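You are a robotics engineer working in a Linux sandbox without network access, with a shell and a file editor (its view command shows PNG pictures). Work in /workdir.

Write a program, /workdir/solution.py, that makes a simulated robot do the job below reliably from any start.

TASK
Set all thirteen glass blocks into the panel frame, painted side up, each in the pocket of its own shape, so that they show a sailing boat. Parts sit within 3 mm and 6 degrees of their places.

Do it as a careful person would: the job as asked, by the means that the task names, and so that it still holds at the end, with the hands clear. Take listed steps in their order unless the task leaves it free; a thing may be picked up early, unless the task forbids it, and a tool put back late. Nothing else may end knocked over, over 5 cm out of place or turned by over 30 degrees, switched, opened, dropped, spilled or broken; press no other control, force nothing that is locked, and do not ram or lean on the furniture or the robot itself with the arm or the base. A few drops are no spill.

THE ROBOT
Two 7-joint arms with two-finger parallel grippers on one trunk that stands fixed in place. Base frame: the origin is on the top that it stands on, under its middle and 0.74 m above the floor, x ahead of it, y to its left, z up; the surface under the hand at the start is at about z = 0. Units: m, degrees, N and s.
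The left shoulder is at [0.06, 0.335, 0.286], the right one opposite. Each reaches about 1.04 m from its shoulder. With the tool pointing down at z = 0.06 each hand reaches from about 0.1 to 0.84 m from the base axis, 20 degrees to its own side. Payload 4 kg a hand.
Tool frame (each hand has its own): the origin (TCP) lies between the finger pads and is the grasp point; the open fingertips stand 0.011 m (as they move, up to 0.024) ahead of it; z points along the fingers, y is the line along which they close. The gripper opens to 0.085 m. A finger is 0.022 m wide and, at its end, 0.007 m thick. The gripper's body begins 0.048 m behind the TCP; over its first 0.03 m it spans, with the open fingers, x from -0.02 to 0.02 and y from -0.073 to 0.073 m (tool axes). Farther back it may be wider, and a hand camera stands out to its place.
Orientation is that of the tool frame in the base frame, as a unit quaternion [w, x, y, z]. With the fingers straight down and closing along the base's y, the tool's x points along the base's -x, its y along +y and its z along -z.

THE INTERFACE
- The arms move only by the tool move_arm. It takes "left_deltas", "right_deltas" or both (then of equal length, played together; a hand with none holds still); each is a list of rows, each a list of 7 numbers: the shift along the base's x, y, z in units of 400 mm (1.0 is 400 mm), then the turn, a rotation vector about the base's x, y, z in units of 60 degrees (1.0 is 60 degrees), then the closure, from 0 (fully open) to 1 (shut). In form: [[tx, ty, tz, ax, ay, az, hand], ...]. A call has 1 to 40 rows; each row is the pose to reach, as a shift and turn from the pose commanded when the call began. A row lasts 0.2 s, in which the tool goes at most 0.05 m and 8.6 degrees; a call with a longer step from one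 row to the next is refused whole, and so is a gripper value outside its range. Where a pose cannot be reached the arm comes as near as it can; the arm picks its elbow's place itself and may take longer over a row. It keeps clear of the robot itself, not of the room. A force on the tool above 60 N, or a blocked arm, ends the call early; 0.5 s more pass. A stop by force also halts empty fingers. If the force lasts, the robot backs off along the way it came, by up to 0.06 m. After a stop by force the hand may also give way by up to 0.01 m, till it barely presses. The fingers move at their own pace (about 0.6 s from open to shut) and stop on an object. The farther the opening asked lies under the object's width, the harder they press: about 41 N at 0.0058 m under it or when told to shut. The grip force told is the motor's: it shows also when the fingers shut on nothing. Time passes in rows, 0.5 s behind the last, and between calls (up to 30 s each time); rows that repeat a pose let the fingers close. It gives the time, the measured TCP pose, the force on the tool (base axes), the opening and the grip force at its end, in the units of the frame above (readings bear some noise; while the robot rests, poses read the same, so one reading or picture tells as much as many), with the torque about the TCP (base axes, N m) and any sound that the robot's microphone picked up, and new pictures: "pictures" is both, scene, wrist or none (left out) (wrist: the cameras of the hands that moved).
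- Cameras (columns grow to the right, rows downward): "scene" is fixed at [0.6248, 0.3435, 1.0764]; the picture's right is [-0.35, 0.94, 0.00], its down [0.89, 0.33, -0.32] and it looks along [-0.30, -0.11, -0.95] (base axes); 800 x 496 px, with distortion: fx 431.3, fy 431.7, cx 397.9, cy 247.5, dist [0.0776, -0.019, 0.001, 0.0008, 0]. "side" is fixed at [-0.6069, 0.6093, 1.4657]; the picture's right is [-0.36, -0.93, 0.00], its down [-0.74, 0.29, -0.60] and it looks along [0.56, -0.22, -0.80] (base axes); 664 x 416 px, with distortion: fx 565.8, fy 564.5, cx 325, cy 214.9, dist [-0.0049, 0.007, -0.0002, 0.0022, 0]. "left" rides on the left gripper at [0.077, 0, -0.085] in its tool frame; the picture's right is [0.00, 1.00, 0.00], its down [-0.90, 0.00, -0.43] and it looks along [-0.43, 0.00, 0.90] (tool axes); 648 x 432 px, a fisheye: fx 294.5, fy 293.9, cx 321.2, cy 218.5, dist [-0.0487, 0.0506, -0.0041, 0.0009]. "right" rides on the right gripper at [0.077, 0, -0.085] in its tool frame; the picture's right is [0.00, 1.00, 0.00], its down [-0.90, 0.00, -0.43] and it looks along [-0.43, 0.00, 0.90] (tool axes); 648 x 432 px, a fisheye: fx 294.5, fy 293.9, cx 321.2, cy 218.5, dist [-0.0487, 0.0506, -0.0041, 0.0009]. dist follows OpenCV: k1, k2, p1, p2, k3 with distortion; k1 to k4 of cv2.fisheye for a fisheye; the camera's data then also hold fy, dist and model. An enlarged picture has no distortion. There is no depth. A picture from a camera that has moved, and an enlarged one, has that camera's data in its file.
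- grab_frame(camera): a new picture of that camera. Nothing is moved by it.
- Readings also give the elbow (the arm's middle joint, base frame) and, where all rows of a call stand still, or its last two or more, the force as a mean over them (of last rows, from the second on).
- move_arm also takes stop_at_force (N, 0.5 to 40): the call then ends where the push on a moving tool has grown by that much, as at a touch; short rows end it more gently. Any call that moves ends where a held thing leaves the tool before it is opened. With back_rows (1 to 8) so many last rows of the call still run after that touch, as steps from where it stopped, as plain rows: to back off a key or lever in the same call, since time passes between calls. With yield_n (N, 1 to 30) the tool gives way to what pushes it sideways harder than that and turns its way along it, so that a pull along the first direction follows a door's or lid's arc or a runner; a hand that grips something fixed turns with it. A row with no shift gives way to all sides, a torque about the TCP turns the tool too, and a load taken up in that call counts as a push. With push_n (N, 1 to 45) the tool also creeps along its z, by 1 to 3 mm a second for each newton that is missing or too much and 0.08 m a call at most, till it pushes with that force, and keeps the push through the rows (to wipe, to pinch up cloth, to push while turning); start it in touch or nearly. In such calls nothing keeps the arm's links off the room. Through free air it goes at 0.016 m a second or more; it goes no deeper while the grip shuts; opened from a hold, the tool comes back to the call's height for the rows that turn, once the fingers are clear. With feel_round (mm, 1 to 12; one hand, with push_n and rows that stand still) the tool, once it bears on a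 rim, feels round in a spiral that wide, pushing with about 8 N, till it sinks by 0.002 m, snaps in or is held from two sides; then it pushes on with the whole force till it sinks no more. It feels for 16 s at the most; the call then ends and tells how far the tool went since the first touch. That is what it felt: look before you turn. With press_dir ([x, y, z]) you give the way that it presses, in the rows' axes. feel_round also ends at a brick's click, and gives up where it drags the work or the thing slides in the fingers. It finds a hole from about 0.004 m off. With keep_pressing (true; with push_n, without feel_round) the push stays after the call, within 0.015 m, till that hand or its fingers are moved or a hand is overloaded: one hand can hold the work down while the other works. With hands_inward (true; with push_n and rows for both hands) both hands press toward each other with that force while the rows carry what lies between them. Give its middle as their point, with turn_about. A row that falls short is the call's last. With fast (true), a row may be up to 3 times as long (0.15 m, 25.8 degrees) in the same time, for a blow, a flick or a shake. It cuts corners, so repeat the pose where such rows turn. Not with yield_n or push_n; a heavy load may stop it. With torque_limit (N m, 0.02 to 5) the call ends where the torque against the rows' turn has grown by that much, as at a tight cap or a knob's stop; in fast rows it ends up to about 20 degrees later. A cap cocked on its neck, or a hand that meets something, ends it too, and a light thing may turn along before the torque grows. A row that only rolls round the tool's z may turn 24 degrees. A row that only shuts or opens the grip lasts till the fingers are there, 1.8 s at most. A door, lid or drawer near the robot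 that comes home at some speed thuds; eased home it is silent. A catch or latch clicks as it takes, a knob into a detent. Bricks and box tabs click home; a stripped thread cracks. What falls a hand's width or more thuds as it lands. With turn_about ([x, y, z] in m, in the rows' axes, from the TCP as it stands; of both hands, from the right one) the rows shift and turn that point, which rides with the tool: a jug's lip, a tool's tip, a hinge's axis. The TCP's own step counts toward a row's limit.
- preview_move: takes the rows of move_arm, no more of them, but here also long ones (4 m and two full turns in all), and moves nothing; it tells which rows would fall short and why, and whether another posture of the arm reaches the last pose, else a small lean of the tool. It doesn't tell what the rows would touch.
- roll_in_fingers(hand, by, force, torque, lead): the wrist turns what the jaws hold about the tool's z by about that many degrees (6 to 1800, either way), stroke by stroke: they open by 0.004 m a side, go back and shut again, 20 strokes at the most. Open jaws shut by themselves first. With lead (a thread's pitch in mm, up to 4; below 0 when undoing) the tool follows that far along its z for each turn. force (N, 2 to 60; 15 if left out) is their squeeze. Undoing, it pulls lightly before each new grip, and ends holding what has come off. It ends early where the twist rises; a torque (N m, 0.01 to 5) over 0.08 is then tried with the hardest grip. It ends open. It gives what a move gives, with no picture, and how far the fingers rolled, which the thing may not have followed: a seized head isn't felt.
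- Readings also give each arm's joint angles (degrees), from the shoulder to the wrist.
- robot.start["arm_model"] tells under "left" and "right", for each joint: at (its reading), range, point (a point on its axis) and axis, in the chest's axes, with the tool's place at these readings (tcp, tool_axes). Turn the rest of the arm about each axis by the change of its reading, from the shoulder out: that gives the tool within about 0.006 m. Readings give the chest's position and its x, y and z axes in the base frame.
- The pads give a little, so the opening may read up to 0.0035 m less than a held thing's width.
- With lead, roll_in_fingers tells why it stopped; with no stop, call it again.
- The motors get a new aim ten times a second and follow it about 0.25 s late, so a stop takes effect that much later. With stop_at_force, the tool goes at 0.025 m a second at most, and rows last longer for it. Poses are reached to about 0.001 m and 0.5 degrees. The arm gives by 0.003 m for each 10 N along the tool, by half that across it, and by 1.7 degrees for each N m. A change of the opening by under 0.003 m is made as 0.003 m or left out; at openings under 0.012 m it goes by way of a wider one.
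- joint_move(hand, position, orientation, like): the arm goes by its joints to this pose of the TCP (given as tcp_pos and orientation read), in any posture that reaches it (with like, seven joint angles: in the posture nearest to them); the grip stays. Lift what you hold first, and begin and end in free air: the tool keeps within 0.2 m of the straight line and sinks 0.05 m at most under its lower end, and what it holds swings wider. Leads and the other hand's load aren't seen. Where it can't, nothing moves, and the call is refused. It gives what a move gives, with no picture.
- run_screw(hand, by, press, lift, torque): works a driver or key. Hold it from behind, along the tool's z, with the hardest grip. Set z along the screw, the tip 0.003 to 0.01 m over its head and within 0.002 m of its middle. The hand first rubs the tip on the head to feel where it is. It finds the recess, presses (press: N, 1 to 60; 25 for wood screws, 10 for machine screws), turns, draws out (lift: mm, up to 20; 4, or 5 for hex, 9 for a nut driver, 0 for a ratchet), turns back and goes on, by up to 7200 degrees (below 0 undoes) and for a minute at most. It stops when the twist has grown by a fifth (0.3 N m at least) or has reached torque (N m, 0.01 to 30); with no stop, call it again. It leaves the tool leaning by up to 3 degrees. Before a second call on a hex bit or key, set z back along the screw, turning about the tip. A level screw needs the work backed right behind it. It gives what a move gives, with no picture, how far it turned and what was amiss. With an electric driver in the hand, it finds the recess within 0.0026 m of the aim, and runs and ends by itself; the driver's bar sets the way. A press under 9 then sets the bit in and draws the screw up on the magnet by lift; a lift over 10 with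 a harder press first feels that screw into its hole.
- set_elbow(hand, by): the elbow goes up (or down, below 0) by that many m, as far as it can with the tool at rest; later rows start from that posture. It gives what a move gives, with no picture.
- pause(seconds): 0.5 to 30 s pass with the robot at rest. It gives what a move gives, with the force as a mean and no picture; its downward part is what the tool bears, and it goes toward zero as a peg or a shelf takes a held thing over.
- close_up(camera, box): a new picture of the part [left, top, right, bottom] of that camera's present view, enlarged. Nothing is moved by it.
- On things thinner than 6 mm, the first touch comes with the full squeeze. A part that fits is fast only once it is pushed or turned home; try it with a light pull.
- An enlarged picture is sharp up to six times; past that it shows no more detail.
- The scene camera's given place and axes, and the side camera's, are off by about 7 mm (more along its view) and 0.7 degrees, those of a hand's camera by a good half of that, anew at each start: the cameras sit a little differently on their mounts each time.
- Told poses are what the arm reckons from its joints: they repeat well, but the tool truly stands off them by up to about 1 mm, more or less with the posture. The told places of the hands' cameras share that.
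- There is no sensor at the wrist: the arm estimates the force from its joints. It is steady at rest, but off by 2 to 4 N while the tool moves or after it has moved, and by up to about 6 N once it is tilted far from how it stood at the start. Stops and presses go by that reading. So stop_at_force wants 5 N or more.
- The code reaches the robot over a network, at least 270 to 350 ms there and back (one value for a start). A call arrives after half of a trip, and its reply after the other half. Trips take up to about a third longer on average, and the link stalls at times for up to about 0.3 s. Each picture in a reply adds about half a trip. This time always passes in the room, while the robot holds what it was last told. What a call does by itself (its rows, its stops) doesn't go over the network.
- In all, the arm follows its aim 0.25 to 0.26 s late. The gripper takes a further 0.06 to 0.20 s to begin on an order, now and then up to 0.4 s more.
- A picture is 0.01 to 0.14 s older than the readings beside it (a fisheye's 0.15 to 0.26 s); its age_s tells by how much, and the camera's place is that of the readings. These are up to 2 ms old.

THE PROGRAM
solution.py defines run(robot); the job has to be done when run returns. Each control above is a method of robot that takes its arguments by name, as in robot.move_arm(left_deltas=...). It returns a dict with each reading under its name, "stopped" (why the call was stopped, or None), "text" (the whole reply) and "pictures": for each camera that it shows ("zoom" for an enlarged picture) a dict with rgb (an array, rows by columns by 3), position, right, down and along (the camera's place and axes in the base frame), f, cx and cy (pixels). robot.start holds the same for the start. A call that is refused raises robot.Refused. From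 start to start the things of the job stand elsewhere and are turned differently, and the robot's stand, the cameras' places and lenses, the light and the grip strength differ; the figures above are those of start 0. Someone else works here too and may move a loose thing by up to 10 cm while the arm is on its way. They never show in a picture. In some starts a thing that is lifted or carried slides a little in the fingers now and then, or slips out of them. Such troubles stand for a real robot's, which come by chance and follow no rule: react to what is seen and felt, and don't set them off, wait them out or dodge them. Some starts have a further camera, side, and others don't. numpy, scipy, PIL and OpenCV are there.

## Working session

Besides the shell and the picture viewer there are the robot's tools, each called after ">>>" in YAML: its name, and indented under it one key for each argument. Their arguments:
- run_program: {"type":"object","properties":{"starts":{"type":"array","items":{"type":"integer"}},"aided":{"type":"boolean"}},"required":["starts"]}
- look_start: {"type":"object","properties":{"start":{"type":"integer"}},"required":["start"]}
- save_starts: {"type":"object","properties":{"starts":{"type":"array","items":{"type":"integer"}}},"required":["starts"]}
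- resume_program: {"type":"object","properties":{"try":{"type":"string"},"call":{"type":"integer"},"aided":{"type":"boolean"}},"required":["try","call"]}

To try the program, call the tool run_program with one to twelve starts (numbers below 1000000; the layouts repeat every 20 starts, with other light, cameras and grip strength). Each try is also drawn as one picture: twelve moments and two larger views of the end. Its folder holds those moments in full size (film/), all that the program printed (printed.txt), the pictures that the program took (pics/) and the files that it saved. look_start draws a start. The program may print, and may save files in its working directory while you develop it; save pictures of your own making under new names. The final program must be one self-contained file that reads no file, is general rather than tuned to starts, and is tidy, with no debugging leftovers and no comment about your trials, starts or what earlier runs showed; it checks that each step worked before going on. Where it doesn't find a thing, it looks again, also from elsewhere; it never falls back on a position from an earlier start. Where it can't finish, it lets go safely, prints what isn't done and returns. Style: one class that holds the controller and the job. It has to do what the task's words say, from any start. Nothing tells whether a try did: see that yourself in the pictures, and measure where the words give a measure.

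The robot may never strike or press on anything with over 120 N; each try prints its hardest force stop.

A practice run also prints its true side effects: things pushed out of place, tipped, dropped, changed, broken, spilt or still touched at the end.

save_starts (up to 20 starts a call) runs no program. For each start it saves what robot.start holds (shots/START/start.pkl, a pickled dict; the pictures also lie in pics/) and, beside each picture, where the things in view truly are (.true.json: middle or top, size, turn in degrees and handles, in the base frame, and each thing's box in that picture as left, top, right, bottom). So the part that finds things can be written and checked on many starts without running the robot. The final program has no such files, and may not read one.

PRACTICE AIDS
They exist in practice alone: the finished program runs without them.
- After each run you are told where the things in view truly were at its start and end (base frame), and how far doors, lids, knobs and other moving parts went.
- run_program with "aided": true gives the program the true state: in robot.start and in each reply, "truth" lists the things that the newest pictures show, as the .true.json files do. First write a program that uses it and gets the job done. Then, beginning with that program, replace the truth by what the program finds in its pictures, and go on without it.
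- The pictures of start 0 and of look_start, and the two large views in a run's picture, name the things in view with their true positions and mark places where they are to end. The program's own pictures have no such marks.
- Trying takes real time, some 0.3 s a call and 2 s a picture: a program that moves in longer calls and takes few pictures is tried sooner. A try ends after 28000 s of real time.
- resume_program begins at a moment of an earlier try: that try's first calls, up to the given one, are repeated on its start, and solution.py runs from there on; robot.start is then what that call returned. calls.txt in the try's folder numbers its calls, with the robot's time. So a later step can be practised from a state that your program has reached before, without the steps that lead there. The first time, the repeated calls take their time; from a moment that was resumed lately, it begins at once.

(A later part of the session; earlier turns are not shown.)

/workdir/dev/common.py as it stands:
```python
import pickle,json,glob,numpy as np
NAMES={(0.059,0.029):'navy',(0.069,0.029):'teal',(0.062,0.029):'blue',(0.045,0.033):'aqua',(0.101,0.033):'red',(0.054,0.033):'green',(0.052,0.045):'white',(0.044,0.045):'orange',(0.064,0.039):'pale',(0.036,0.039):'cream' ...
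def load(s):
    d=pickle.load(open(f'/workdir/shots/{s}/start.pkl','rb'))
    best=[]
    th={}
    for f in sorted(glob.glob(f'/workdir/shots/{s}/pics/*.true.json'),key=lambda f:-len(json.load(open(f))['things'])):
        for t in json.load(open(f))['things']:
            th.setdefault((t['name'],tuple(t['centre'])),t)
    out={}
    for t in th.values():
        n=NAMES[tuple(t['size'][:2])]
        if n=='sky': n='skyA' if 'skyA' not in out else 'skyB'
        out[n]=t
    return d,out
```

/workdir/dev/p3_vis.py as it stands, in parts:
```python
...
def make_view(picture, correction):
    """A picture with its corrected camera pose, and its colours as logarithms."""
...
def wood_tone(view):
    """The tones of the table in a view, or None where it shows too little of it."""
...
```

```bash
cd /workdir/dev; cat p5_kin.py lib.py xlib.py t_tab.py; cat show.py
```

```text
# ----------------------------------------------------------------------------- the robot's shape

FULL_OPENING = 0.085
FINGER_HALF_WIDTH, FINGER_THICKNESS = 0.011, 0.014
# Balls (x, y, z, radius) that enclose the trunk in the base frame and the hand in the tool frame.
TRUNK_BALLS = np.array(
    [(0, 0, 0.025, 0.054), (0.04, 0, 0.088, 0.03), (0, 0, 0.088, 0.034), (-0.07, 0, 0.088, 0.04),
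     (-0.17, 0, 0.93, 0.13)] + [(0.02 - 0.31 * z, 0, z, 0.03) for z in np.arange(0.13, 0.85, 0.04)])
HAND_BALLS = np.array(
    [(0, 0, z, 0.041) for z in (-0.26, -0.22, -0.18, -0.145, -0.112)]
    + [(0.08, 0, -0.098, 0.022), (0, 0, -0.075, 0.028)]
    + [(x, side * y, z, radius) for side in (-1, 1) for x, y, z, radius in
       ((0.052, 0.026, -0.155, 0.028), (-0.04, 0.018, -0.1, 0.028), (0, 0.046, -0.074, 0.025),
        (0, 0.045, -0.038, 0.022), (0, 0.032, -0.004, 0.014))])
# Balls along the arm: the joint whose point starts the link, the fraction of the way, the radius.
ARM_BALLS = ([(1, part, 0.054) for part in (0.25, 0.42, 0.59, 0.76)] + [(3, 0, 0.064)]
             + [(3, part, 0.048) for part in (0.3, 0.5, 0.7)] + [(3, 1, 0.052)])
FOREARM = 5
BALL_RADII = np.r_[[ball[2] for ball in ARM_BALLS], HAND_BALLS[:, 3]]
POINTING_DOWN = pose(turn=(0, np.pi, 0))


def tip_length(opening):
    """How far the fingertips stand ahead of the TCP."""
    return np.interp(opening, (0.015, 0.029, 0.045, 0.06, 0.073, 0.085),
                     (0.024, 0.0235, 0.0217, 0.019, 0.0157, 0.011))


def hand_bodies(opening):
    """The corners of convex bodies that cover the gripper, in the tool frame."""
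    tip, half = tip_length(opening), opening / 2
    finger = [(half - 0.001, tip), (half + 0.014, tip), (half + 0.014, tip - 0.04), (half - 0.001, tip - 0.04)]
    link = [(half - 0.002, tip - 0.036), (half + 0.032, tip - 0.036), (0.066, -0.09), (0.005, -0.075)]
    palm = [(0, -0.046), (0.04, -0.05), (0.04, -0.08), (0, -0.08)]
    return [np.array([(x, side * y, z) for y, z in section for x in (-width, width)])
            for section, width in ((finger, 0.0115), (link, 0.02), (palm, 0.022)) for side in (-1, 1)]


def make_chain(model, chest):
    """An arm's joints in the base frame, with all of them at zero (the arm then stands straight up)."""
    points, axes = apply(chest, model["point"]), np.array(model["axis"]) @ chest[:3, :3].T
    tool = pose(model["tcp"])
    tool[:3, :3] = Rotation.from_matrix(np.array(model["tool_axes"]).T).as_matrix()
    tool = chest @ tool
    for joint, angle in enumerate(np.radians(model["at"])):
        axes[joint] /= np.linalg.norm(axes[joint])
        back = pose(points[joint]) @ pose(turn=-angle * axes[joint]) @ pose(-points[joint])
        points, tool = np.vstack([points[:joint], apply(back, points[joint:])]), back @ tool
        axes[joint:] = axes[joint:] @ back[:3, :3].T
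    cross = np.cross(np.eye(3)[None], axes[:, None])
    column = [(*points[0, :2], z, 0.05) for z in np.arange(0.02, points[1, 2] - 0.03, 0.04)]
    return SimpleNamespace(
        points=points, axes=axes, tool=tool, cross=cross, square=cross @ cross, limits=np.radians(model["range"]),
        signs=np.sign(axes.sum(1)), shoulder=np.r_[points[0, :2], points[1, 2]],
        column=np.array(column + [(*points[0, :2], points[1, 2], 0.064)]))


def forward(chain, joints):
    """Joint points, joint axes and tool poses for an array of postures."""
    turn, point = np.eye(3), np.broadcast_to(chain.points[0], joints.shape[:-1] + (3,))
    steps = np.diff(np.vstack([chain.points, chain.tool[:3, 3]]), axis=0)
    sines, cosines = np.sin(joints)[..., None, None], np.cos(joints)[..., None, None]
    points, axes = [], []
    for joint in range(7):
        turn = turn @ (np.eye(3) + sines[..., joint, :, :] * chain.cross[joint]
                       + (1 - cosines[..., joint, :, :]) * chain.square[joint])
        points.append(point)
        axes.append(turn @ chain.axes[joint])
        point = point + turn @ steps[joint]
    tools = np.zeros(joints.shape[:-1] + (4, 4))
    tools[..., :3, :3], tools[..., :3, 3], tools[..., 3, 3] = turn @ chain.tool[:3, :3], point, 1
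    return np.stack(points, -2), np.stack(axes, -2), tools


def step_towards(chain, joints, targets):
    """The least change of joints towards tool poses, as the arm makes it, and how far off they were."""
    points, axes, tools = forward(chain, joints)
    miss = np.concatenate([targets[:, :3, 3] - tools[:, :3, 3],
                           np.cross(tools[:, :3, :3], targets[:, :3, :3], axis=1).sum(2) / 2], 1)
    slopes = np.concatenate([np.cross(axes, tools[:, None, :3, 3] - points), axes], 2)
    step = slopes @ np.linalg.solve(slopes.swapaxes(1, 2) @ slopes + 1e-5 * np.eye(6), miss[..., None])
    return joints + np.clip(step[..., 0], -0.6, 0.6), np.linalg.norm(miss, axis=1)


def solve_postures(chain, tools, swivels):
    """Postures for tool poses, with the elbow swung from its highest place: the poses' numbers and the joints."""
    index, swivel, side = (grid.ravel() for grid in np.meshgrid(np.arange(len(tools)), swivels, (1, -1)))
    tools = np.asarray(tools)[index]
    upper, fore = np.diff(chain.points[1::2, 2])
    line = tools[:, :3, 3] - (chain.tool[2, 3] - chain.points[5, 2]) * tools[:, :3, 2] - chain.shoulder
    span = np.linalg.norm(line, axis=1)[:, None]
    along = line / span
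    level = np.cross((0, 0, 1), along)
    level /= np.linalg.norm(level, axis=1)[:, None]
    cosine = np.clip((upper ** 2 + span ** 2 - fore ** 2) / (2 * upper * span), -1, 0.999)
    arm = cosine * along + np.sqrt(1 - cosine ** 2) * (
        np.cos(swivel)[:, None] * np.cross(along, level) + np.sin(swivel)[:, None] * level)
    first = np.column_stack([np.arctan2(side * arm[:, 1], side * arm[:, 0]), side * np.arccos(arm[:, 2])])
    shoulder = Rotation.from_euler("ZY", first)
    x, y, z = shoulder.inv().apply(line - upper * arm).T
    second = np.column_stack([np.arctan2(y, x), np.arctan2(np.hypot(x, y), z)])
    wrist = (shoulder * Rotation.from_euler("ZY", second)).inv().as_matrix() @ tools[:, :3, :3] @ chain.tool[:3, :3].T
    third = np.column_stack([np.arctan2(wrist[:, 1, 2], wrist[:, 0, 2]), np.arccos(np.clip(wrist[:, 2, 2], -1, 1)),
                             np.arctan2(wrist[:, 2, 1], -wrist[:, 2, 0])])
    bent_back = np.abs(third[:, 0]) > 2.2
    third[bent_back] = wrap(third[bent_back] * (1, -1, 1) + (np.pi, 0, np.pi))
    joints = np.hstack([first, second, third]) * chain.signs
    for _ in range(4):
        joints, miss = step_towards(chain, joints, tools)
    joints = wrap(joints)
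    keep = (miss < 1e-3) & (np.abs(joints[:, 2]) < 2.0)
    return index[keep], joints[keep]


def follow(chain, joints, paths):
    """The postures in which the arm runs through paths of tool poses, and whether it can."""
    postures, able = [], np.ones(len(joints), bool)
    for targets in np.swapaxes(paths, 0, 1):
        before = joints
        joints, _ = step_towards(chain, joints, targets)
        joints, miss = step_towards(chain, joints, targets)
        able &= (miss < 0.03) & (np.abs(joints - before).max(1) < 0.7)
        postures.append(joints)
    return np.stack(postures, 1), able


def ball_centres(chain, joints):
    points, _, tools = forward(chain, joints)
    arm = [points[..., joint, :] * (1 - part) + points[..., joint + 2, :] * part for joint, part, _ in ARM_BALLS]
    hand = HAND_BALLS[:, :3] @ tools[..., :3, :3].swapaxes(-1, -2) + tools[..., None, :3, 3]
    return np.concatenate([np.stack(arm, -2), hand], -2).astype(np.float32)


def arm_balls(chain, joints):
    """The balls of an arm's moving links in one or several postures."""
    centres = ball_centres(chain, joints)
    return np.concatenate([centres, np.broadcast_to(BALL_RADII[:, None], centres.shape[:-1] + (1,))], -1).reshape(-1, 4)


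def ball_gap(centres, radii, others):
    """The least gap between each set of balls and some other balls."""
    others = others.astype(np.float32)
    square = (centres ** 2).sum(-1)[..., None] - 2 * centres @ others[:, :3].T + (others[:, :3] ** 2).sum(1)
    return ((np.sqrt(np.maximum(square, 0)) - others[:, 3]).min(-1) - radii).min(-1)


def hide_balls(view, balls):
    local = apply(inverse(view.pose), balls[:, :3])
    distance = np.linalg.norm(local, axis=1)
    for centre, radius, far, ahead in zip(to_pixels(view.lens, local), balls[:, 3], distance, local[:, 2]):
        if ahead > 0.3 * far and np.abs(centre).max() < 4000:
            size = 1.1 * view.lens.focus[0] * radius / (far if view.lens.fisheye else ahead)
            cv2.circle(view.open, (int(centre[0]), int(centre[1])), int(min(size, 2000)) + 2, 0, -1)


def table_outline(views, inside):
    """The convex outline of the wooden top around a point. Beyond it there may be walls or furniture."""
    low, high, step = np.array([-0.5, -1.1]), np.array([1.3, 1.3]), 0.006
    votes = 0
    for view in views:
        top = top_view(view, low, high, 0, step)
        colours = cv2.blur(tones(top.log) - view.wood, (3, 3))
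        wood = (np.abs(colours[..., 1]) < 0.13) & (np.abs(colours[..., 2]) < 0.05) & (colours[..., 0] > -0.6)
        ray = top.grid - view.pose[:3, 3]
        distance = np.linalg.norm(ray, axis=-1)
        fineness = view.lens.focus[0] * view.pose[2, 3] / distance ** 2
        votes = votes + np.where(wood, 1, -1) * top.seen * fineness * (fineness > 110)
    wood = cv2.morphologyEx((votes > 0).astype(np.uint8), cv2.MORPH_OPEN, np.ones((9, 9), np.uint8))
    _, labels = cv2.connectedComponents(cv2.dilate(wood, np.ones((7, 7), np.uint8)))
    cells = np.argwhere(wood)
    near = cells[np.linalg.norm(low + cells[:, ::-1] * step - inside, axis=1) < 0.3]
    own = np.bincount(labels[tuple(near.T)]).argmax()
    hull = cv2.convexHull(cells[labels[tuple(cells.T)] == own][:, ::-1].astype(np.int32))
    return low + cv2.approxPolyDP(hull, 1.0, True)[:, 0] * step

import glob,os,pickle,json
for _f in sorted(glob.glob('/workdir/dev/p[0-9]*_*.py')): exec(compile(open(_f).read(),_f,'exec'))
from common import load
from show import sheet
np.set_printoptions(precision=3,suppress=True,linewidth=170)
TN={'skyA':'left sky','skyB':'right sky','pale':'pale blue'}
ORDER=list(SHAPES)
def tpose(name,t):
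    if name=='frame': return flat_pose(*t['centre'][:2],FRAME_TOP,np.radians(t['yaw']))
    b=SHAPES[name].body; c=(b.min(0)+b.max(0))/2
    return flat_pose(*t['centre'][:2],t['foot_top_z'][1],np.radians(t['yaw']))@pose((-c[0],-c[1],0))
def truth(s):
    d,th=load(s)
    return d,{TN.get(n,n):tpose(TN.get(n,n),t) for n,t in th.items()}
def rawview(p): return SimpleNamespace(lens=lens_of(p),pose=told_pose(p),rgb=p['rgb'])
def draw(im,view,poly,T,col=(255,0,255),z=0,k=1):
    pts=outline(poly,0.01,0)[0]; uv=(project(view,apply(T,at_height(pts,z)))+.5)*k-.5
    cv2.polylines(im,[np.round(np.clip(uv,-3000,3000)*16).astype(np.int32)],True,col,1,cv2.LINE_AA,4)
def chest_of(d):
    c=pose(d['chest position']); c[:3,:3]=Rotation.from_matrix(np.array(d['chest axes']).T).as_matrix(); return c
def tool_of(r,h):
    t=pose(r[h+'_tcp_pos']); t[:3,:3]=Rotation.from_quat(np.roll(r[h+'_orientation'],-1)).as_matrix(); return t
import numpy as np, pickle, time, cv2
from scipy.spatial.transform import Rotation as Rot
DOWN=Rot.from_quat([0,1,0,0])
CAM=np.array([0.077,0,-0.085])
def ori(yaw=0,pitch=0,roll=0):
    return Rot.from_euler('z',yaw,degrees=True)*Rot.from_euler('y',pitch,degrees=True)*Rot.from_euler('x',roll,degrees=True)*DOWN
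def project(p,X):
    X=np.atleast_2d(X)-p['position']; c=np.c_[X@p['right'],X@p['down'],X@p['along']]
    K=np.array([[p['f'],0,p['cx']],[0,p.get('fy',p['f']),p['cy']],[0,0,1.]])
    if p.get('model')=='fisheye':
        return cv2.fisheye.projectPoints(c[None],np.zeros(3),np.zeros(3),K,np.array(p['dist'],float))[0].reshape(-1,2)
    return cv2.projectPoints(c,np.zeros(3),np.zeros(3),K,np.array(p.get('dist',np.zeros(5)),float))[0].reshape(-1,2)
class X:
    def __init__(s,robot):
        s.r=robot; st=robot.start; s.log=[]; s.last=st; s.pics=dict(st['pictures'])
        s.cur={h:(np.array(st[h+'_tcp_pos']), Rot.from_quat(np.roll(st[h+'_orientation'],-1))) for h in ('left','right')}
        s.grip={'left':0,'right':0}
    def rec(s,r,tag):
        r=dict(r); r['tag']=tag
        if 'left_tcp_pos' in r: s.last=r
        else: r['state']={k:v for k,v in s.last.items() if k!='pictures'}
        s.pics.update(r.get('pictures',{})); s.log.append(r); return r
    def go(s,h,p,R,grip=None,pic=None,tag='',step=0.04,**kw):
        if grip is not None: s.grip[h]=grip
        p0,R0=s.cur[h]
        d=np.array(p)-p0; rv=(R*R0.inv()).as_rotvec()
        n=int(max(np.linalg.norm(d)/step,np.degrees(np.linalg.norm(rv))/8))+1
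        rows=[[*(d*(i+1)/n/0.4),*(np.degrees(rv)*(i+1)/n/60),s.grip[h]] for i in range(n)]
        rows+=[rows[-1]]*3
        if pic: kw['pictures']=pic
        r=s.r.move_arm(**{h+'_deltas':[[float(x) for x in q] for q in rows]},**kw)
        s.cur[h]=(np.array(p),R)
        e=np.linalg.norm(np.array(r[h+'_tcp_pos'])-p)
        print(tag,h,np.round(p,3),'err %.4f'%e,r['stopped'],r[h+'_joint angles'],r[h+'_contact_force'],r[h+'_width'])
        if e>0.003 or r['stopped']:
            print(r['text'][:400]); s.cur[h]=(np.array(r[h+'_tcp_pos']), Rot.from_quat(np.roll(r[h+'_orientation'],-1)))
        return s.rec(r,tag)
    def aim(s,h,target,dist,R,**kw):
        along=R.apply([-0.43,0,0.903]); c=np.array(target)-along*dist
        return s.go(h,c-R.apply(CAM),R,**kw)
    def zoom(s,cam,pts,tag='',m=4):
        uv=project(s.pics[cam],np.array(pts,float)); H,W=s.pics[cam]['rgb'].shape[:2]
        box=[int(max(0,uv[:,0].min()-m)),int(max(0,uv[:,1].min()-m)),int(min(W,uv[:,0].max()+m)),int(min(H,uv[:,1].max()+m))]
        r=s.r.close_up(camera=cam,box=box); r=dict(r); r['cam']=cam; r['box']=box
        return s.rec(r,tag)
    def save(s): pickle.dump(s.log,open('log.pkl','wb'))
def sq(c,r,z=0.015): return [[c[0]+a*r,c[1]+b*r,z] for a in(-1,0,1) for b in(-1,0,1)]
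from lib import *
import time,sys
C=pickle.load(open('corr.pkl','rb'))
ims=[];ov=[]
for s in range(int(sys.argv[1]),int(sys.argv[1])+20):
    d,T=truth(s); ch={h:make_chain(d['arm_model'][h],chest_of(d)) for h in('left','right')}
    q={h:np.radians(d[h+'_joint angles']) for h in ch}; vs=[]
    for c,p in d['pictures'].items():
        if c=='side' and s%2: continue
        v=make_view(p,C.get((s,c),np.eye(4)))
        hide_balls(v,TRUNK_BALLS)
        for h in ch:
            hide_balls(v,ch[h].column)
            if h!=c: hide_balls(v,arm_balls(ch[h],q[h]))
            else:
                for b in hand_bodies(.085): hide(v,apply(tool_of(d,h),b))
        v.wood=wood_tone(v); vs.append(v)
        if s in(2,6): ov.append((v.rgb*np.where(v.open[...,None],1,[1,.6,1])).astype(np.uint8))
    t0=time.time(); P=table_outline(vs,T['frame'][:2,3])
    top=top_view(vs[0],(-.5,-1.1),(1.3,1.3),0,.005); im=np.clip(np.exp(top.log)-8,0,255).astype(np.uint8)
    cv2.polylines(im,[((P-top.low)/.005).astype(np.int32)],True,(255,0,0),1); ims.append(im)
    print(s,len(P),'%.2f'%(time.time()-t0),'min depth %.3f'%min(depth_inside(P,t[:2,3]) for t in T.values()),end=' | ')
sheet(ims,'/tmp/a.png',cols=7,size=(270,360))
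if ov: sheet(ov,'/tmp/b.png',cols=3,size=(640,400))
tools=np.array([tool_of(d,'left')]); i,j=solve_postures(ch['left'],tools,np.radians([-30,0,30])); print(np.degrees(j), d['left_joint angles'])
tools=np.array([tool_of(d,'right')]); i,j=solve_postures(ch['right'],tools,np.radians([-30,0,30])); print(np.degrees(j), d['right_joint angles'])
import cv2,numpy as np
def sheet(ims,path,cols=3,size=None,rgb=True,labels=None):
    ims=[np.ascontiguousarray(i[...,::-1] if rgb and i.ndim==3 else i) for i in ims]
    ims=[cv2.cvtColor(i,cv2.COLOR_GRAY2BGR) if i.ndim==2 else i for i in ims]
    if size is None: size=(ims[0].shape[1],ims[0].shape[0])
    ims=[cv2.resize(i,size,interpolation=cv2.INTER_AREA if i.shape[1]>size[0] else cv2.INTER_CUBIC) for i in ims]
    if labels:
        for i,l in zip(ims,labels): cv2.putText(i,str(l),(3,14),0,0.45,(0,255,255),1)
    while len(ims)%cols: ims.append(np.zeros_like(ims[0]))
    cv2.imwrite(path,np.vstack([np.hstack(ims[k:k+cols]) for k in range(0,len(ims),cols)]))
```

```bash
cd /workdir/dev; sed -i 's/hide_balls(v,TRUNK_BALLS)/hide_balls(v,TRUNK_BALLS[TRUNK_BALLS[:,3]<0.1])/; s/v.wood=wood_tone(v); vs.append(v)/v.wood=wood_tone(v)\n        if v.wood is not None: vs.append(v)\n        else: print("nowood",s,c)/' t_tab.py; rm -f /tmp/a.png /tmp/b.png; python3 t_tab.py 0
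```

```text
0 10 0.07 min depth 0.116 | 1 6 0.06 min depth 0.163 | 2 10 0.07 min depth 0.116 | 3 8 0.05 min depth 0.125 | 4 10 0.07 min depth 0.151 | 5 8 0.05 min depth 0.102 | 6 9 0.07 min depth 0.139 | 7 10 0.05 min depth 0.139 | 8 6 0.07 min depth 0.105 | 9 11 0.05 min depth 0.116 | 10 12 0.07 min depth 0.177 | 11 13 0.05 min depth 0.096 | 12 10 0.07 min depth 0.151 | 13 11 0.05 min depth 0.092 | 14 11 0.07 min depth 0.118 | 15 9 0.06 min depth 0.081 | 16 9 0.07 min depth 0.088 | 17 11 0.05 min depth 0.079 | 18 10 0.07 min depth 0.115 | 19 10 0.05 min depth 0.120 | [[  29.995   25.815   65.04   100.109  -24.896   70.098 -138.528]
 [ -15.085   16.91     0.051   98.603   -0.055   64.373 -164.972]
 [ -56.843   29.464  -62.65    97.189   27.622   70.422  167.538]] [17.5, 19.8, 44.0, 99.7, -14.9, 66.4, -149.3]
[[ 22.071  35.698 -49.932  79.641  27.267  77.096 107.377]
 [ 50.308  27.149   0.015  80.873  -0.003  71.986 129.719]
 [ 80.479  32.932  51.004  82.177 -25.688  77.022 151.732]] [47.1, 27.3, -5.1, 80.7, 2.4, 72.0, 127.7]
```

View /tmp/a.png

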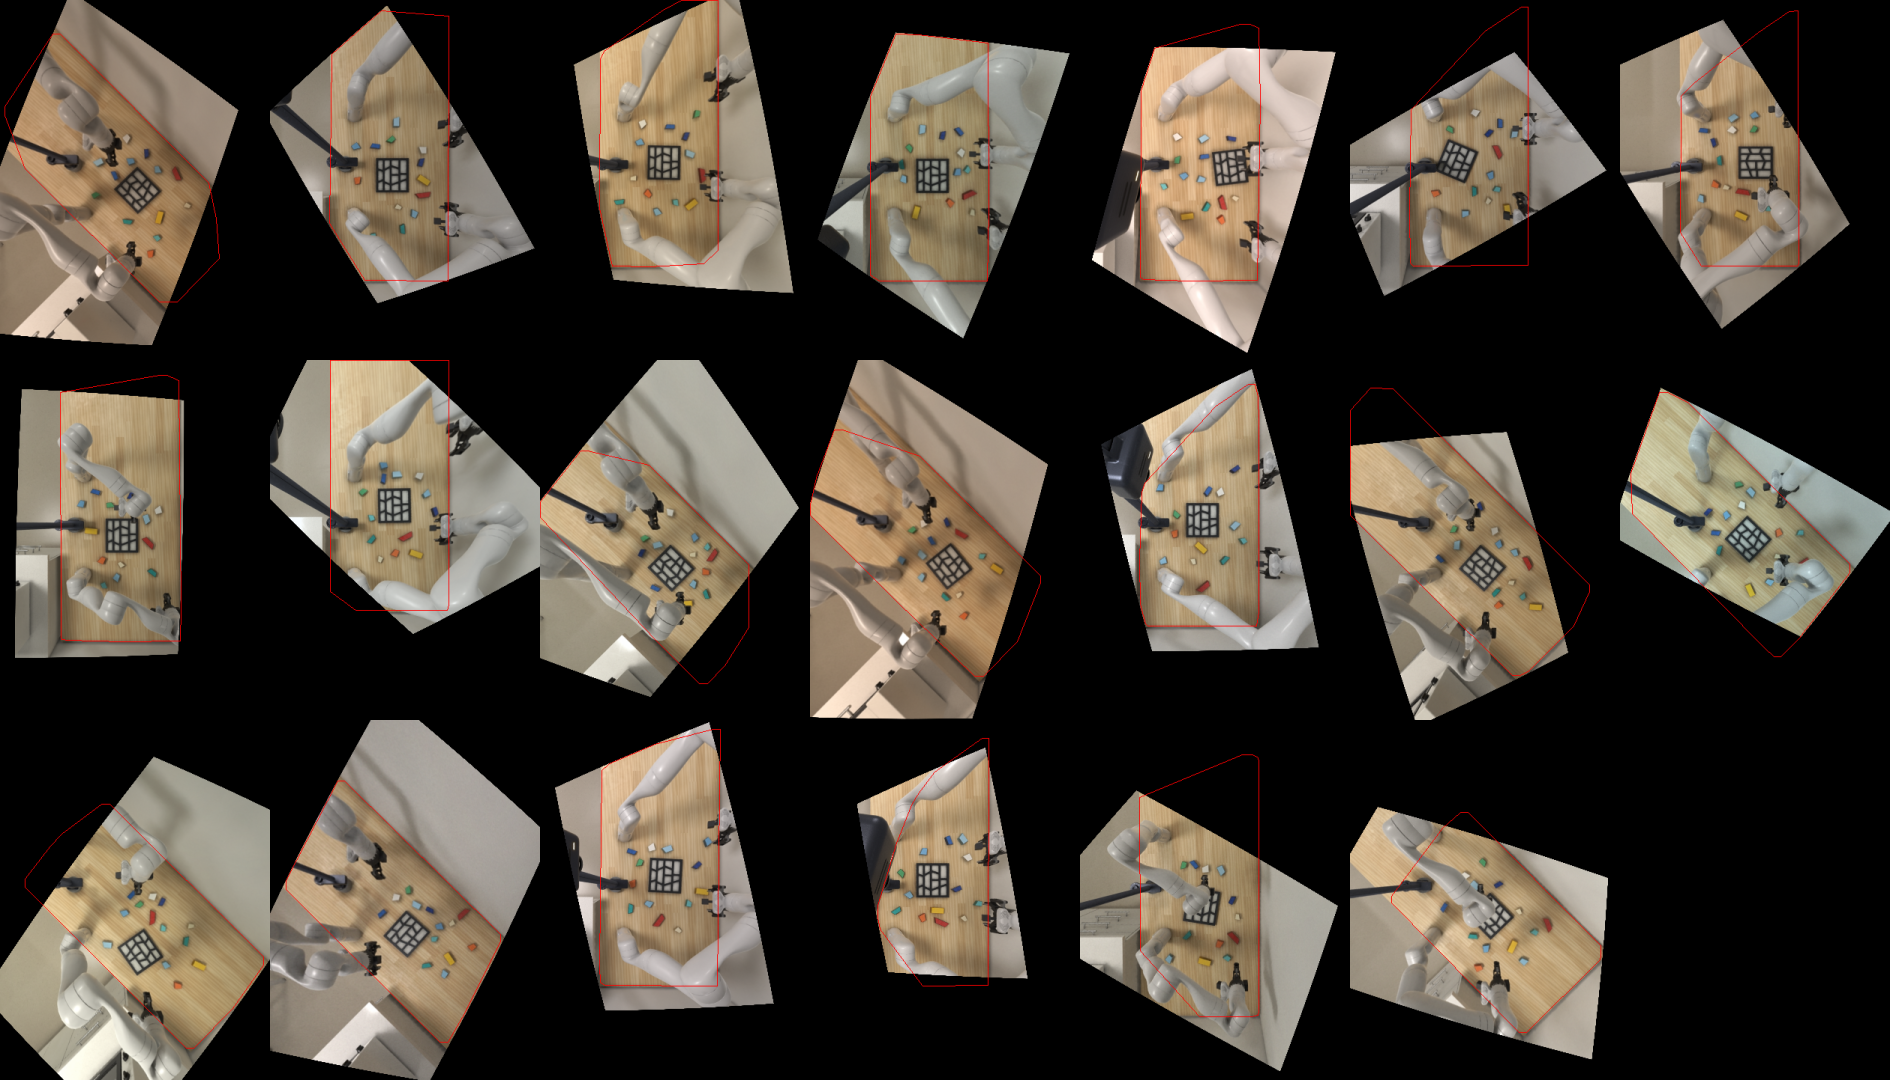

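View /tmp/b.png

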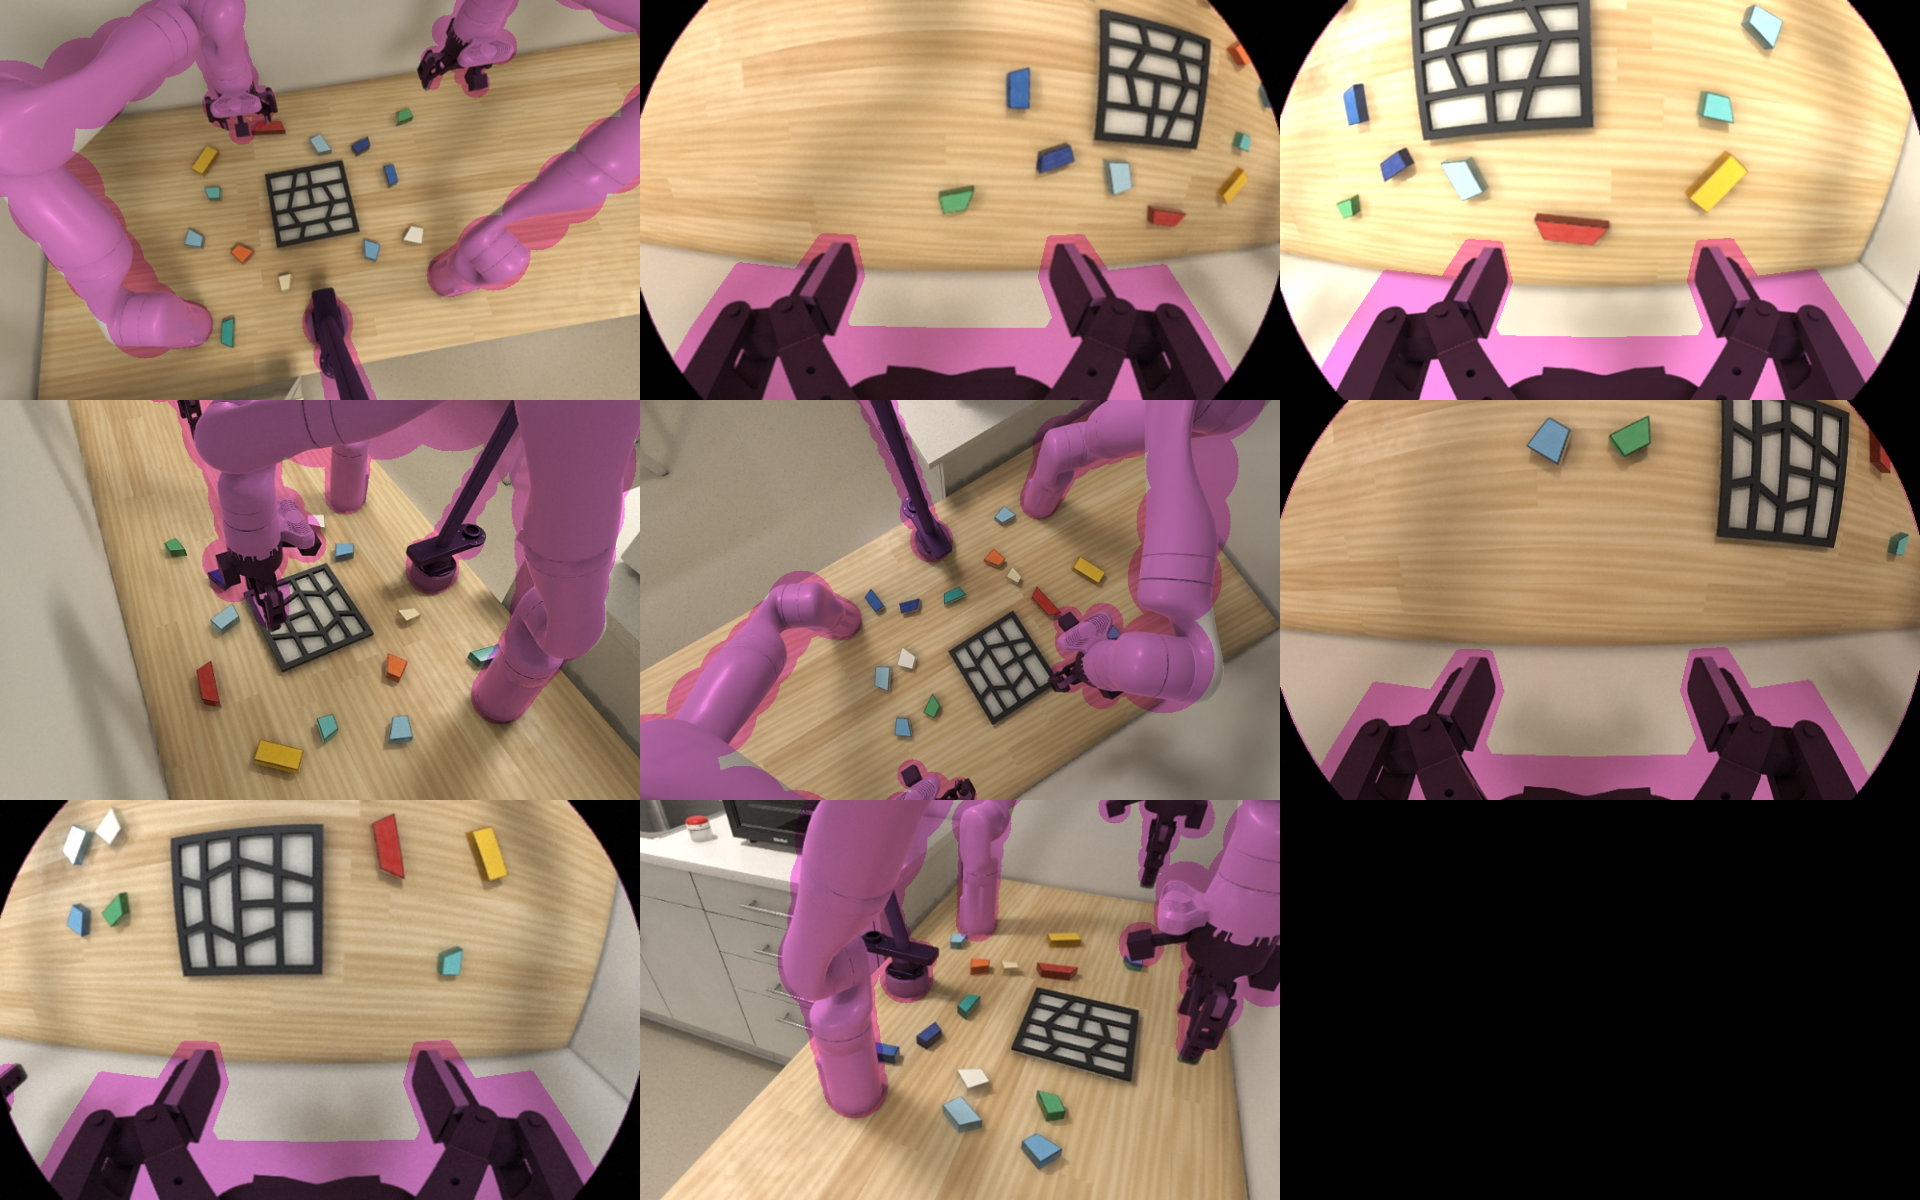

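```bash
cd /workdir; df -h . | tail -1; du -sh runs shots; ls runs/005*/ runs/005*/pics | head -40; cat runs/005*/calls.txt | cut -c1-220 | head -40; cat dev/common.py
```

```text
/dev/vda        252G  1.9G   80G   3% /
151M	runs
313M	shots
runs/005_start17/:
calls.txt
film
film.png
log.pkl
pics
printed.txt
solution.py

runs/005_start17/pics:
000_left.json
000_left.png
000_right.json
000_right.png
000_scene.json
000_scene.png
000_side.json
000_side.png
006_right.json
006_right.png
009_zoom.json
009_zoom.png
010_zoom.json
010_zoom.png
012_zoom.json
012_zoom.png
014_zoom.json
014_zoom.png
017_right.json
017_right.png
019_zoom.json
019_zoom.png
020_zoom.json
020_zoom.png
023_zoom.json
023_zoom.png
025_zoom.json
025_zoom.png
026_zoom.json
026_zoom.png
1 2.2 s move_arm
2 5.3 s move_arm
3 8.0 s move_arm
4 9.6 s move_arm
5 12.0 s move_arm
6 13.8 s move_arm
7 14.1 s close_up
8 14.6 s close_up
9 16.8 s move_arm
10 17.1 s close_up
11 17.5 s close_up
12 22.1 s move_arm
13 23.9 s move_arm
14 26.0 s move_arm
15 26.4 s close_up
16 26.9 s close_up
17 29.0 s move_arm
18 29.4 s close_up
19 31.4 s move_arm
20 31.8 s close_up
21 32.2 s close_up
22 34.2 s move_arm
23 34.5 s close_up
24 36.6 s move_arm
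25 36.9 s close_up
26 38.9 s move_arm
27 41.5 s move_arm
28 44.6 s move_arm
29 46.8 s move_arm
30 48.4 s move_arm
31 52.0 s move_arm
32 53.8 s pause
33 55.7 s move_arm
34 57.7 s move_arm
35 59.3 s move_arm
36 62.1 s move_arm
37 64.0 s pause
38 65.8 s move_arm
39 67.6 s move_arm
40 69.2 s move_arm
import pickle,json,glob,numpy as np
NAMES={(0.059,0.029):'navy',(0.069,0.029):'teal',(0.062,0.029):'blue',(0.045,0.033):'aqua',(0.101,0.033):'red',(0.054,0.033):'green',(0.052,0.045):'white',(0.044,0.045):'orange',(0.064,0.039):'pale',(0.036,0.039):'cream',(0.083,0.039):'yellow',(0.046,0.045):'sky',(0.226,0.214):'frame'}
def load(s):
    d=pickle.load(open(f'/workdir/shots/{s}/start.pkl','rb'))
    best=[]
    th={}
    for f in sorted(glob.glob(f'/workdir/shots/{s}/pics/*.true.json'),key=lambda f:-len(json.load(open(f))['things'])):
        for t in json.load(open(f))['things']:
            th.setdefault((t['name'],tuple(t['centre'])),t)
    out={}
    for t in th.values():
        n=NAMES[tuple(t['size'][:2])]
        if n=='sky': n='skyA' if 'skyA' not in out else 'skyB'
        out[n]=t
    return d,out
```

```bash
cd /workdir/dev; cat > /tmp/t.py <<'E'
from lib import *
L=pickle.load(open(glob.glob('/workdir/runs/005*/log.pkl')[0],'rb'))
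print(len(L)); 
for r in L[:3]: print({k:(v if k not in('pictures','truth','state') else '...') for k,v in r.items()})
for r in L:
    if 'truth' in r: print(r['truth'][:2] if isinstance(r['truth'],list) else r['truth']); break
L=pickle.load(open(glob.glob('/workdir/runs/004*/log.pkl')[0],'rb'))
for i,r in enumerate(L):
    for c,p in r.get('pictures',{}).items():
        v=make_view(p,np.eye(4)); print(i,r['tag'],c,r.get('box'),wood_tone(v))
E
PYTHONPATH=. python3 /tmp/t.py | cut -c1-1500
```

```text
Traceback (most recent call last):
  File "/tmp/t.py", line 1, in <module>
    from lib import *
  File "/workdir/dev/lib.py", line 2, in <module>
    for _f in sorted(glob.glob('/workdir/dev/p[0-9]*_*.py')): exec(compile(open(_f).read(),_f,'exec'))
                                                              ~~~~^^^^^^^^^^^^^^^^^^^^^^^^^^^^^^^^^^^^
  File "/workdir/dev/p0_head.py", line 11, in <module>
    import cv2
ModuleNotFoundError: No module named 'cv2'
```

```bash
cd /workdir/dev; echo $PYTHONPATH; cp /tmp/t.py t.py; python3 t.py | cut -c1-1800; cat /workdir/runs/005*/pics/009_zoom.json
```

```text
57
{'stopped': None, 'text': "time_s: 2.2\nleft_tcp_pos: [0.4364, 0.1441, 0.3016]\nleft_orientation: [0.001, 0.0, 1.0, -0.001]\nleft_contact_force: [0.0, 0.0, -0.2]\nleft_moment: [-0.03, -0.02, -0.01]\nleft_width: 0.0852\nleft_grip_force: 0.0\nleft_joint angles: [2.8, 18.9, -32.2, 87.9, 10.2, 76.1, 144.0]\nleft_elbow: [0.193, 0.33, 0.6852]\nright_tcp_pos: [0.4209, -0.1498, 0.4322]\nright_orientation: [-0.156, 0.001, 0.988, 0.002]\nright_contact_force: [1.8, 0.8, 0.1]\nright_moment: [0.06, 0.25, -0.05]\nright_width: 0.0852\nright_grip_force: 0.0\nright_joint angles: [10.7, 27.1, -21.2, 52.6, 0.2, 117.3, 148.9]\nright_elbow: [0.2473, -0.3001, 0.6611]\nright hand out of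 reach, approached as far as the arm can: row 5 (row 5: joint 6 at its end (1 is at the shoulder); short by 0.018 m and 2.0 degrees)\nright joints allow a turn about the tool's z of: [330.0, -30.0]\nchest position: [-0.0002, -0.0, 0.286]\nchest axes: [[1.0, 0.0, 0.0], [0.0, 1.0, 0.0], [0.0, 0.0, 1.0]]", 'time_s': 2.2, 'left_tcp_pos': [0.4364, 0.1441, 0.3016], 'left_orientation': [0.001, 0.0, 1.0, -0.001], 'left_contact_force': [0.0, 0.0, -0.2], 'left_moment': [-0.03, -0.02, -0.01], 'left_width': 0.0852, 'left_grip_force': 0.0, 'left_joint angles': [2.8, 18.9, -32.2, 87.9, 10.2, 76.1, 144.0], 'left_elbow': [0.193, 0.33, 0.6852], 'right_tcp_pos': [0.4209, -0.1498, 0.4322], 'right_orientation': [-0.156, 0.001, 0.988, 0.002], 'right_contact_force': [1.8, 0.8, 0.1], 'right_moment': [0.06, 0.25, -0.05], 'right_width': 0.0852, 'right_grip_force': 0.0, 'right_joint angles': [10.7, 27.1, -21.2, 52.6, 0.2, 117.3, 148.9], 'right_elbow': [0.2473, -0.3001, 0.6611], 'right hand out of reach, approached as far as the arm can': 'row 5 (row 5: joint 6 at its end (1 is at the shoulder); short by 0.018 m and 2.0 degrees)', "right
{'stopped': None, 'text': "time_s: 5.3\nleft_tcp_pos: [0.3306, 0.1002, 0.2503]\nleft_orientation: [-0.001, -0.001, 0.924, -0.383]\nleft_contact_force: [-0.5, -0.1, 0.2]\nleft_mean force: [-0.61, -0.36, 0.08]\nleft_moment: [0.12, -0.11, -0.13]\nleft_width: 0.0852\nleft_grip_force: 0.0\nleft_joint angles: [-58.0, 32.5, -83.5, 128.2, -18.5, 31.9, 175.0]\nleft_elbow: [0.167, 0.5231, 0.6441]\nright_tcp_pos: [0.4211, -0.1499, 0.4321]\nright_orientation: [-0.156, 0.001, 0.988, 0.002]\nright_contact_force: [1.7, 0.7, 0.1]\nright_mean force: [1.64, 0.69, 0.05]\nright_moment: [0.1, 0.24, -0.06]\nright_width: 0.0852\nright_grip_force: 0.1\nright_joint angles: [10.7, 27.1, -21.3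, 52.5, 0.2, 117.4, 148.8]\nright_elbow: [0.2482, -0.2999, 0.6609]\nleft joints allow a turn about the tool's z of: [100.0, -360.0]\nchest position: [-0.0002, -0.0, 0.286]\nchest axes: [[1.0, 0.0, 0.0], [0.0, 1.0, 0.0], [0.0, 0.0, 1.0]]", 'time_s': 5.3, 'left_tcp_pos': [0.3306, 0.1002, 0.2503], 'left_orientation': [-0.001, -0.001, 0.924, -0.383], 'left_contact_force': [-0.5, -0.1, 0.2], 'left_mean force': [-0.61, -0.36, 0.08], 'left_moment': [0.12, -0.11, -0.13], 'left_width': 0.0852, 'left_grip_force': 0.0, 'left_joint angles': [-58.0, 32.5, -83.5, 128.2, -18.5, 31.9, 175.0], 'left_elbow': [0.167, 0.5231, 0.6441], 'right_tcp_pos': [0.4211, -0.1499, 0.4321], 'right_orientation': [-0.156, 0.001, 0.988, 0.002], 'right_contact_force': [1.7, 0.7, 0.1], 'right_mean force': [1.64, 0.69, 0.05], 'right_moment': [0.1, 0.24, -0.06], 'right_width': 0.0852, 'right_grip_force': 0.1, 'right_joint angles': [10.7, 27.1, -21.3, 52.5, 0.2, 117.4, 148.8], 'right_elbow': [0.2482, -0.2999, 0.6609], "left joints allow a turn about the tool's z of": [100.0, -360.0], 'chest position': [-0.0002, -0.0, 0.286], 'chest axes': [[1.0, 0.
{'stopped': None, 'text': "time_s: 8.0\nleft_tcp_pos: [0.3303, -0.0203, 0.1496]\nleft_orientation: [-0.001, 0.001, 0.708, -0.707]\nleft_contact_force: [-0.8, -0.6, 0.6]\nleft_mean force: [-0.77, -0.8, 0.21]\nleft_moment: [0.04, -0.14, -0.11]\nleft_width: 0.0852\nleft_grip_force: 0.1\nleft_joint angles: [-42.1, 110.3, -70.1, 132.1, 31.7, -3.5, 176.5]\nleft_elbow: [0.348, 0.603, 0.1461]\nright_tcp_pos: [0.4211, -0.15, 0.4321]\nright_orientation: [-0.156, 0.001, 0.988, 0.002]\nright_contact_force: [1.9, 0.6, 0.4]\nright_mean force: [1.89, 0.64, 0.34]\nright_moment: [0.11, 0.27, -0.09]\nright_width: 0.0852\nright_grip_force: 0.0\nright_joint angles: [10.7, 27.1, -21.3, 52.5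, 0.2, 117.4, 148.8]\nright_elbow: [0.2482, -0.2999, 0.6609]\nleft joints allow a turn about the tool's z of: [50.0, -360.0]\nchest position: [-0.0002, -0.0, 0.286]\nchest axes: [[1.0, 0.0, 0.0], [0.0, 1.0, 0.0], [0.0, 0.0, 1.0]]", 'time_s': 8.0, 'left_tcp_pos': [0.3303, -0.0203, 0.1496], 'left_orientation': [-0.001, 0.001, 0.708, -0.707], 'left_contact_force': [-0.8, -0.6, 0.6], 'left_mean force': [-0.77, -0.8, 0.21], 'left_moment': [0.04, -0.14, -0.11], 'left_width': 0.0852, 'left_grip_force': 0.1, 'left_joint angles': [-42.1, 110.3, -70.1, 132.1, 31.7, -3.5, 176.5], 'left_elbow': [0.348, 0.603, 0.1461], 'right_tcp_pos': [0.4211, -0.15, 0.4321], 'right_orientation': [-0.156, 0.001, 0.988, 0.002], 'right_contact_force': [1.9, 0.6, 0.4], 'right_mean force': [1.89, 0.64, 0.34], 'right_moment': [0.11, 0.27, -0.09], 'right_width': 0.0852, 'right_grip_force': 0.0, 'right_joint angles': [10.7, 27.1, -21.3, 52.5, 0.2, 117.4, 148.8], 'right_elbow': [0.2482, -0.2999, 0.6609], "left joints allow a turn about the tool's z of": [50.0, -360.0], 'chest position': [-0.0002, -0.0, 0.286], 'chest axes': [[1.0, 0.0, 0.0],
[{'name': 'panel frame', 'centre': [0.31, -0.03, 0.008], 'size': [0.226, 0.214, 0.015], 'yaw': -90.0, 'tilt': 0, 'foot_top_z': [0.0, 0.015]}, {'name': 'blue glass block', 'centre': [0.466, 0.028, 0.011], 'size': [0.059, 0.029, 0.022], 'yaw': 156.0, 'tilt': 0, 'foot_top_z': [0.0, 0.022]}]
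1 view0 right None [5.087 0.436 0.047]
2 frame0 zoom [201, 81, 440, 319] [5.044 0.43  0.043]
3 quad0 zoom [207, 87, 331, 209] [5.062 0.418 0.037]
4 quad0 zoom [309, 87, 434, 208] [4.96  0.453 0.045]
5 quad0 zoom [207, 186, 331, 312] [4.85  0.442 0.049]
6 quad0 zoom [309, 186, 433, 312] [4.863 0.451 0.052]
7 view1 right None [5.007 0.456 0.05 ]
8 frame1 zoom [168, 43, 475, 309] [5.05  0.454 0.048]
9 view2 right None [4.965 0.45  0.051]
10 frame2 zoom [137, 0, 500, 340] [5.09  0.45  0.048]
11 quad2 zoom [219, 0, 439, 211] [5.065 0.433 0.04 ]
12 quad2 zoom [306, 103, 492, 287] [4.93  0.484 0.051]
13 quad2 zoom [146, 85, 337, 275] [5.079 0.433 0.051]
14 quad2 zoom [224, 181, 405, 334] [5.028 0.443 0.054]
15 view3 right None [5.062 0.445 0.049]
16 frame3 zoom [181, 37, 480, 331] [5.026 0.435 0.046]
17 view4 right None [4.958 0.444 0.049]
18 frame4 zoom [151, 18, 496, 361] [5.069 0.433 0.047]
19 view5 right None [5.02  0.44  0.049]
20 frame5 zoom [183, 64, 461, 340] [5.062 0.434 0.045]
21 quad5 zoom [282, 71, 431, 210] [5.176 0.429 0.038]
22 quad5 zoom [308, 160, 453, 310] [4.879 0.428 0.041]
23 quad5 zoom [190, 90, 333, 237] [5.051 0.435 0.048]
24 quad5 zoom [209, 185, 360, 333] [4.885 0.445 0.053]
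25 view6 right None [4.953 0.442 0.047]
26 frame6 zoom [172, 73, 437, 350] [4.988 0.442 0.048]
27 view7 right None [4.946 0.432 0.045]
28 frame7 zoom [204, 73, 468, 350] [5.105 0.429 0.044]
29 view8 right None [4.974 0.439 0.049]
30 frame8 zoom [138, 0, 499, 357] [5.012 0.453 0.049]
31 blue right None [5.119 0.419 0.045]
32 blue zoom [240, 139, 400, 298] [5.088 0.421 0.045]
33 blue right None [5.045 0.443 0.05 ]
34 blue zoom [230, 139, 408, 280] [5.151 0.423 0.048]
35 blue right None [5.005 0.445 0.051]
36 blue zoom [210, 107, 421, 297] [5.169 0.426 0.048]
37 white right None [5.048 0.425 0.048]
38 white zoom [261, 184, 434, 348] [5.019 0.433 0.051]
39 white right None [4.989 0.438 0.051]
40 white zoom [231, 138, 409, 280] [5.077 0.438 0.053]
41 white right None [5.074 0.441 0.051]
42 white zoom [211, 106, 423, 296] [4.995 0.438 0.052]
43 navy right None [4.937 0.441 0.052]
44 navy zoom [241, 138, 401, 297] [5.04  0.409 0.046]
45 navy right None [4.973 0.444 0.053]
46 navy zoom [232, 139, 410, 281] [5.009 0.419 0.049]
47 navy right None [4.928 0.449 0.054]
48 navy zoom [211, 108, 422, 297] [4.925 0.423 0.05 ]
50 yellow right None [4.996 0.46  0.051]
51 yellow zoom [241, 138, 401, 298] [4.914 0.5   0.056]
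53 yellow right None [4.907 0.48  0.054]
54 yellow zoom [230, 139, 408, 280] [4.866 0.519 0.061]
56 yellow right None [4.898 0.465 0.053]
57 yellow zoom [211, 108, 422, 297] [4.887 0.508 0.058]
{"position": [0.3293, -0.0002, 0.499], "right": [-0.0058, 1.0, -0.0021], "down": [1.0, 0.0058, 0.0045], "along": [0.0045, -0.002, -1.0], "f": 529.3, "cx": 136.7, "cy": 328.1, "age_s": 0.202}
```

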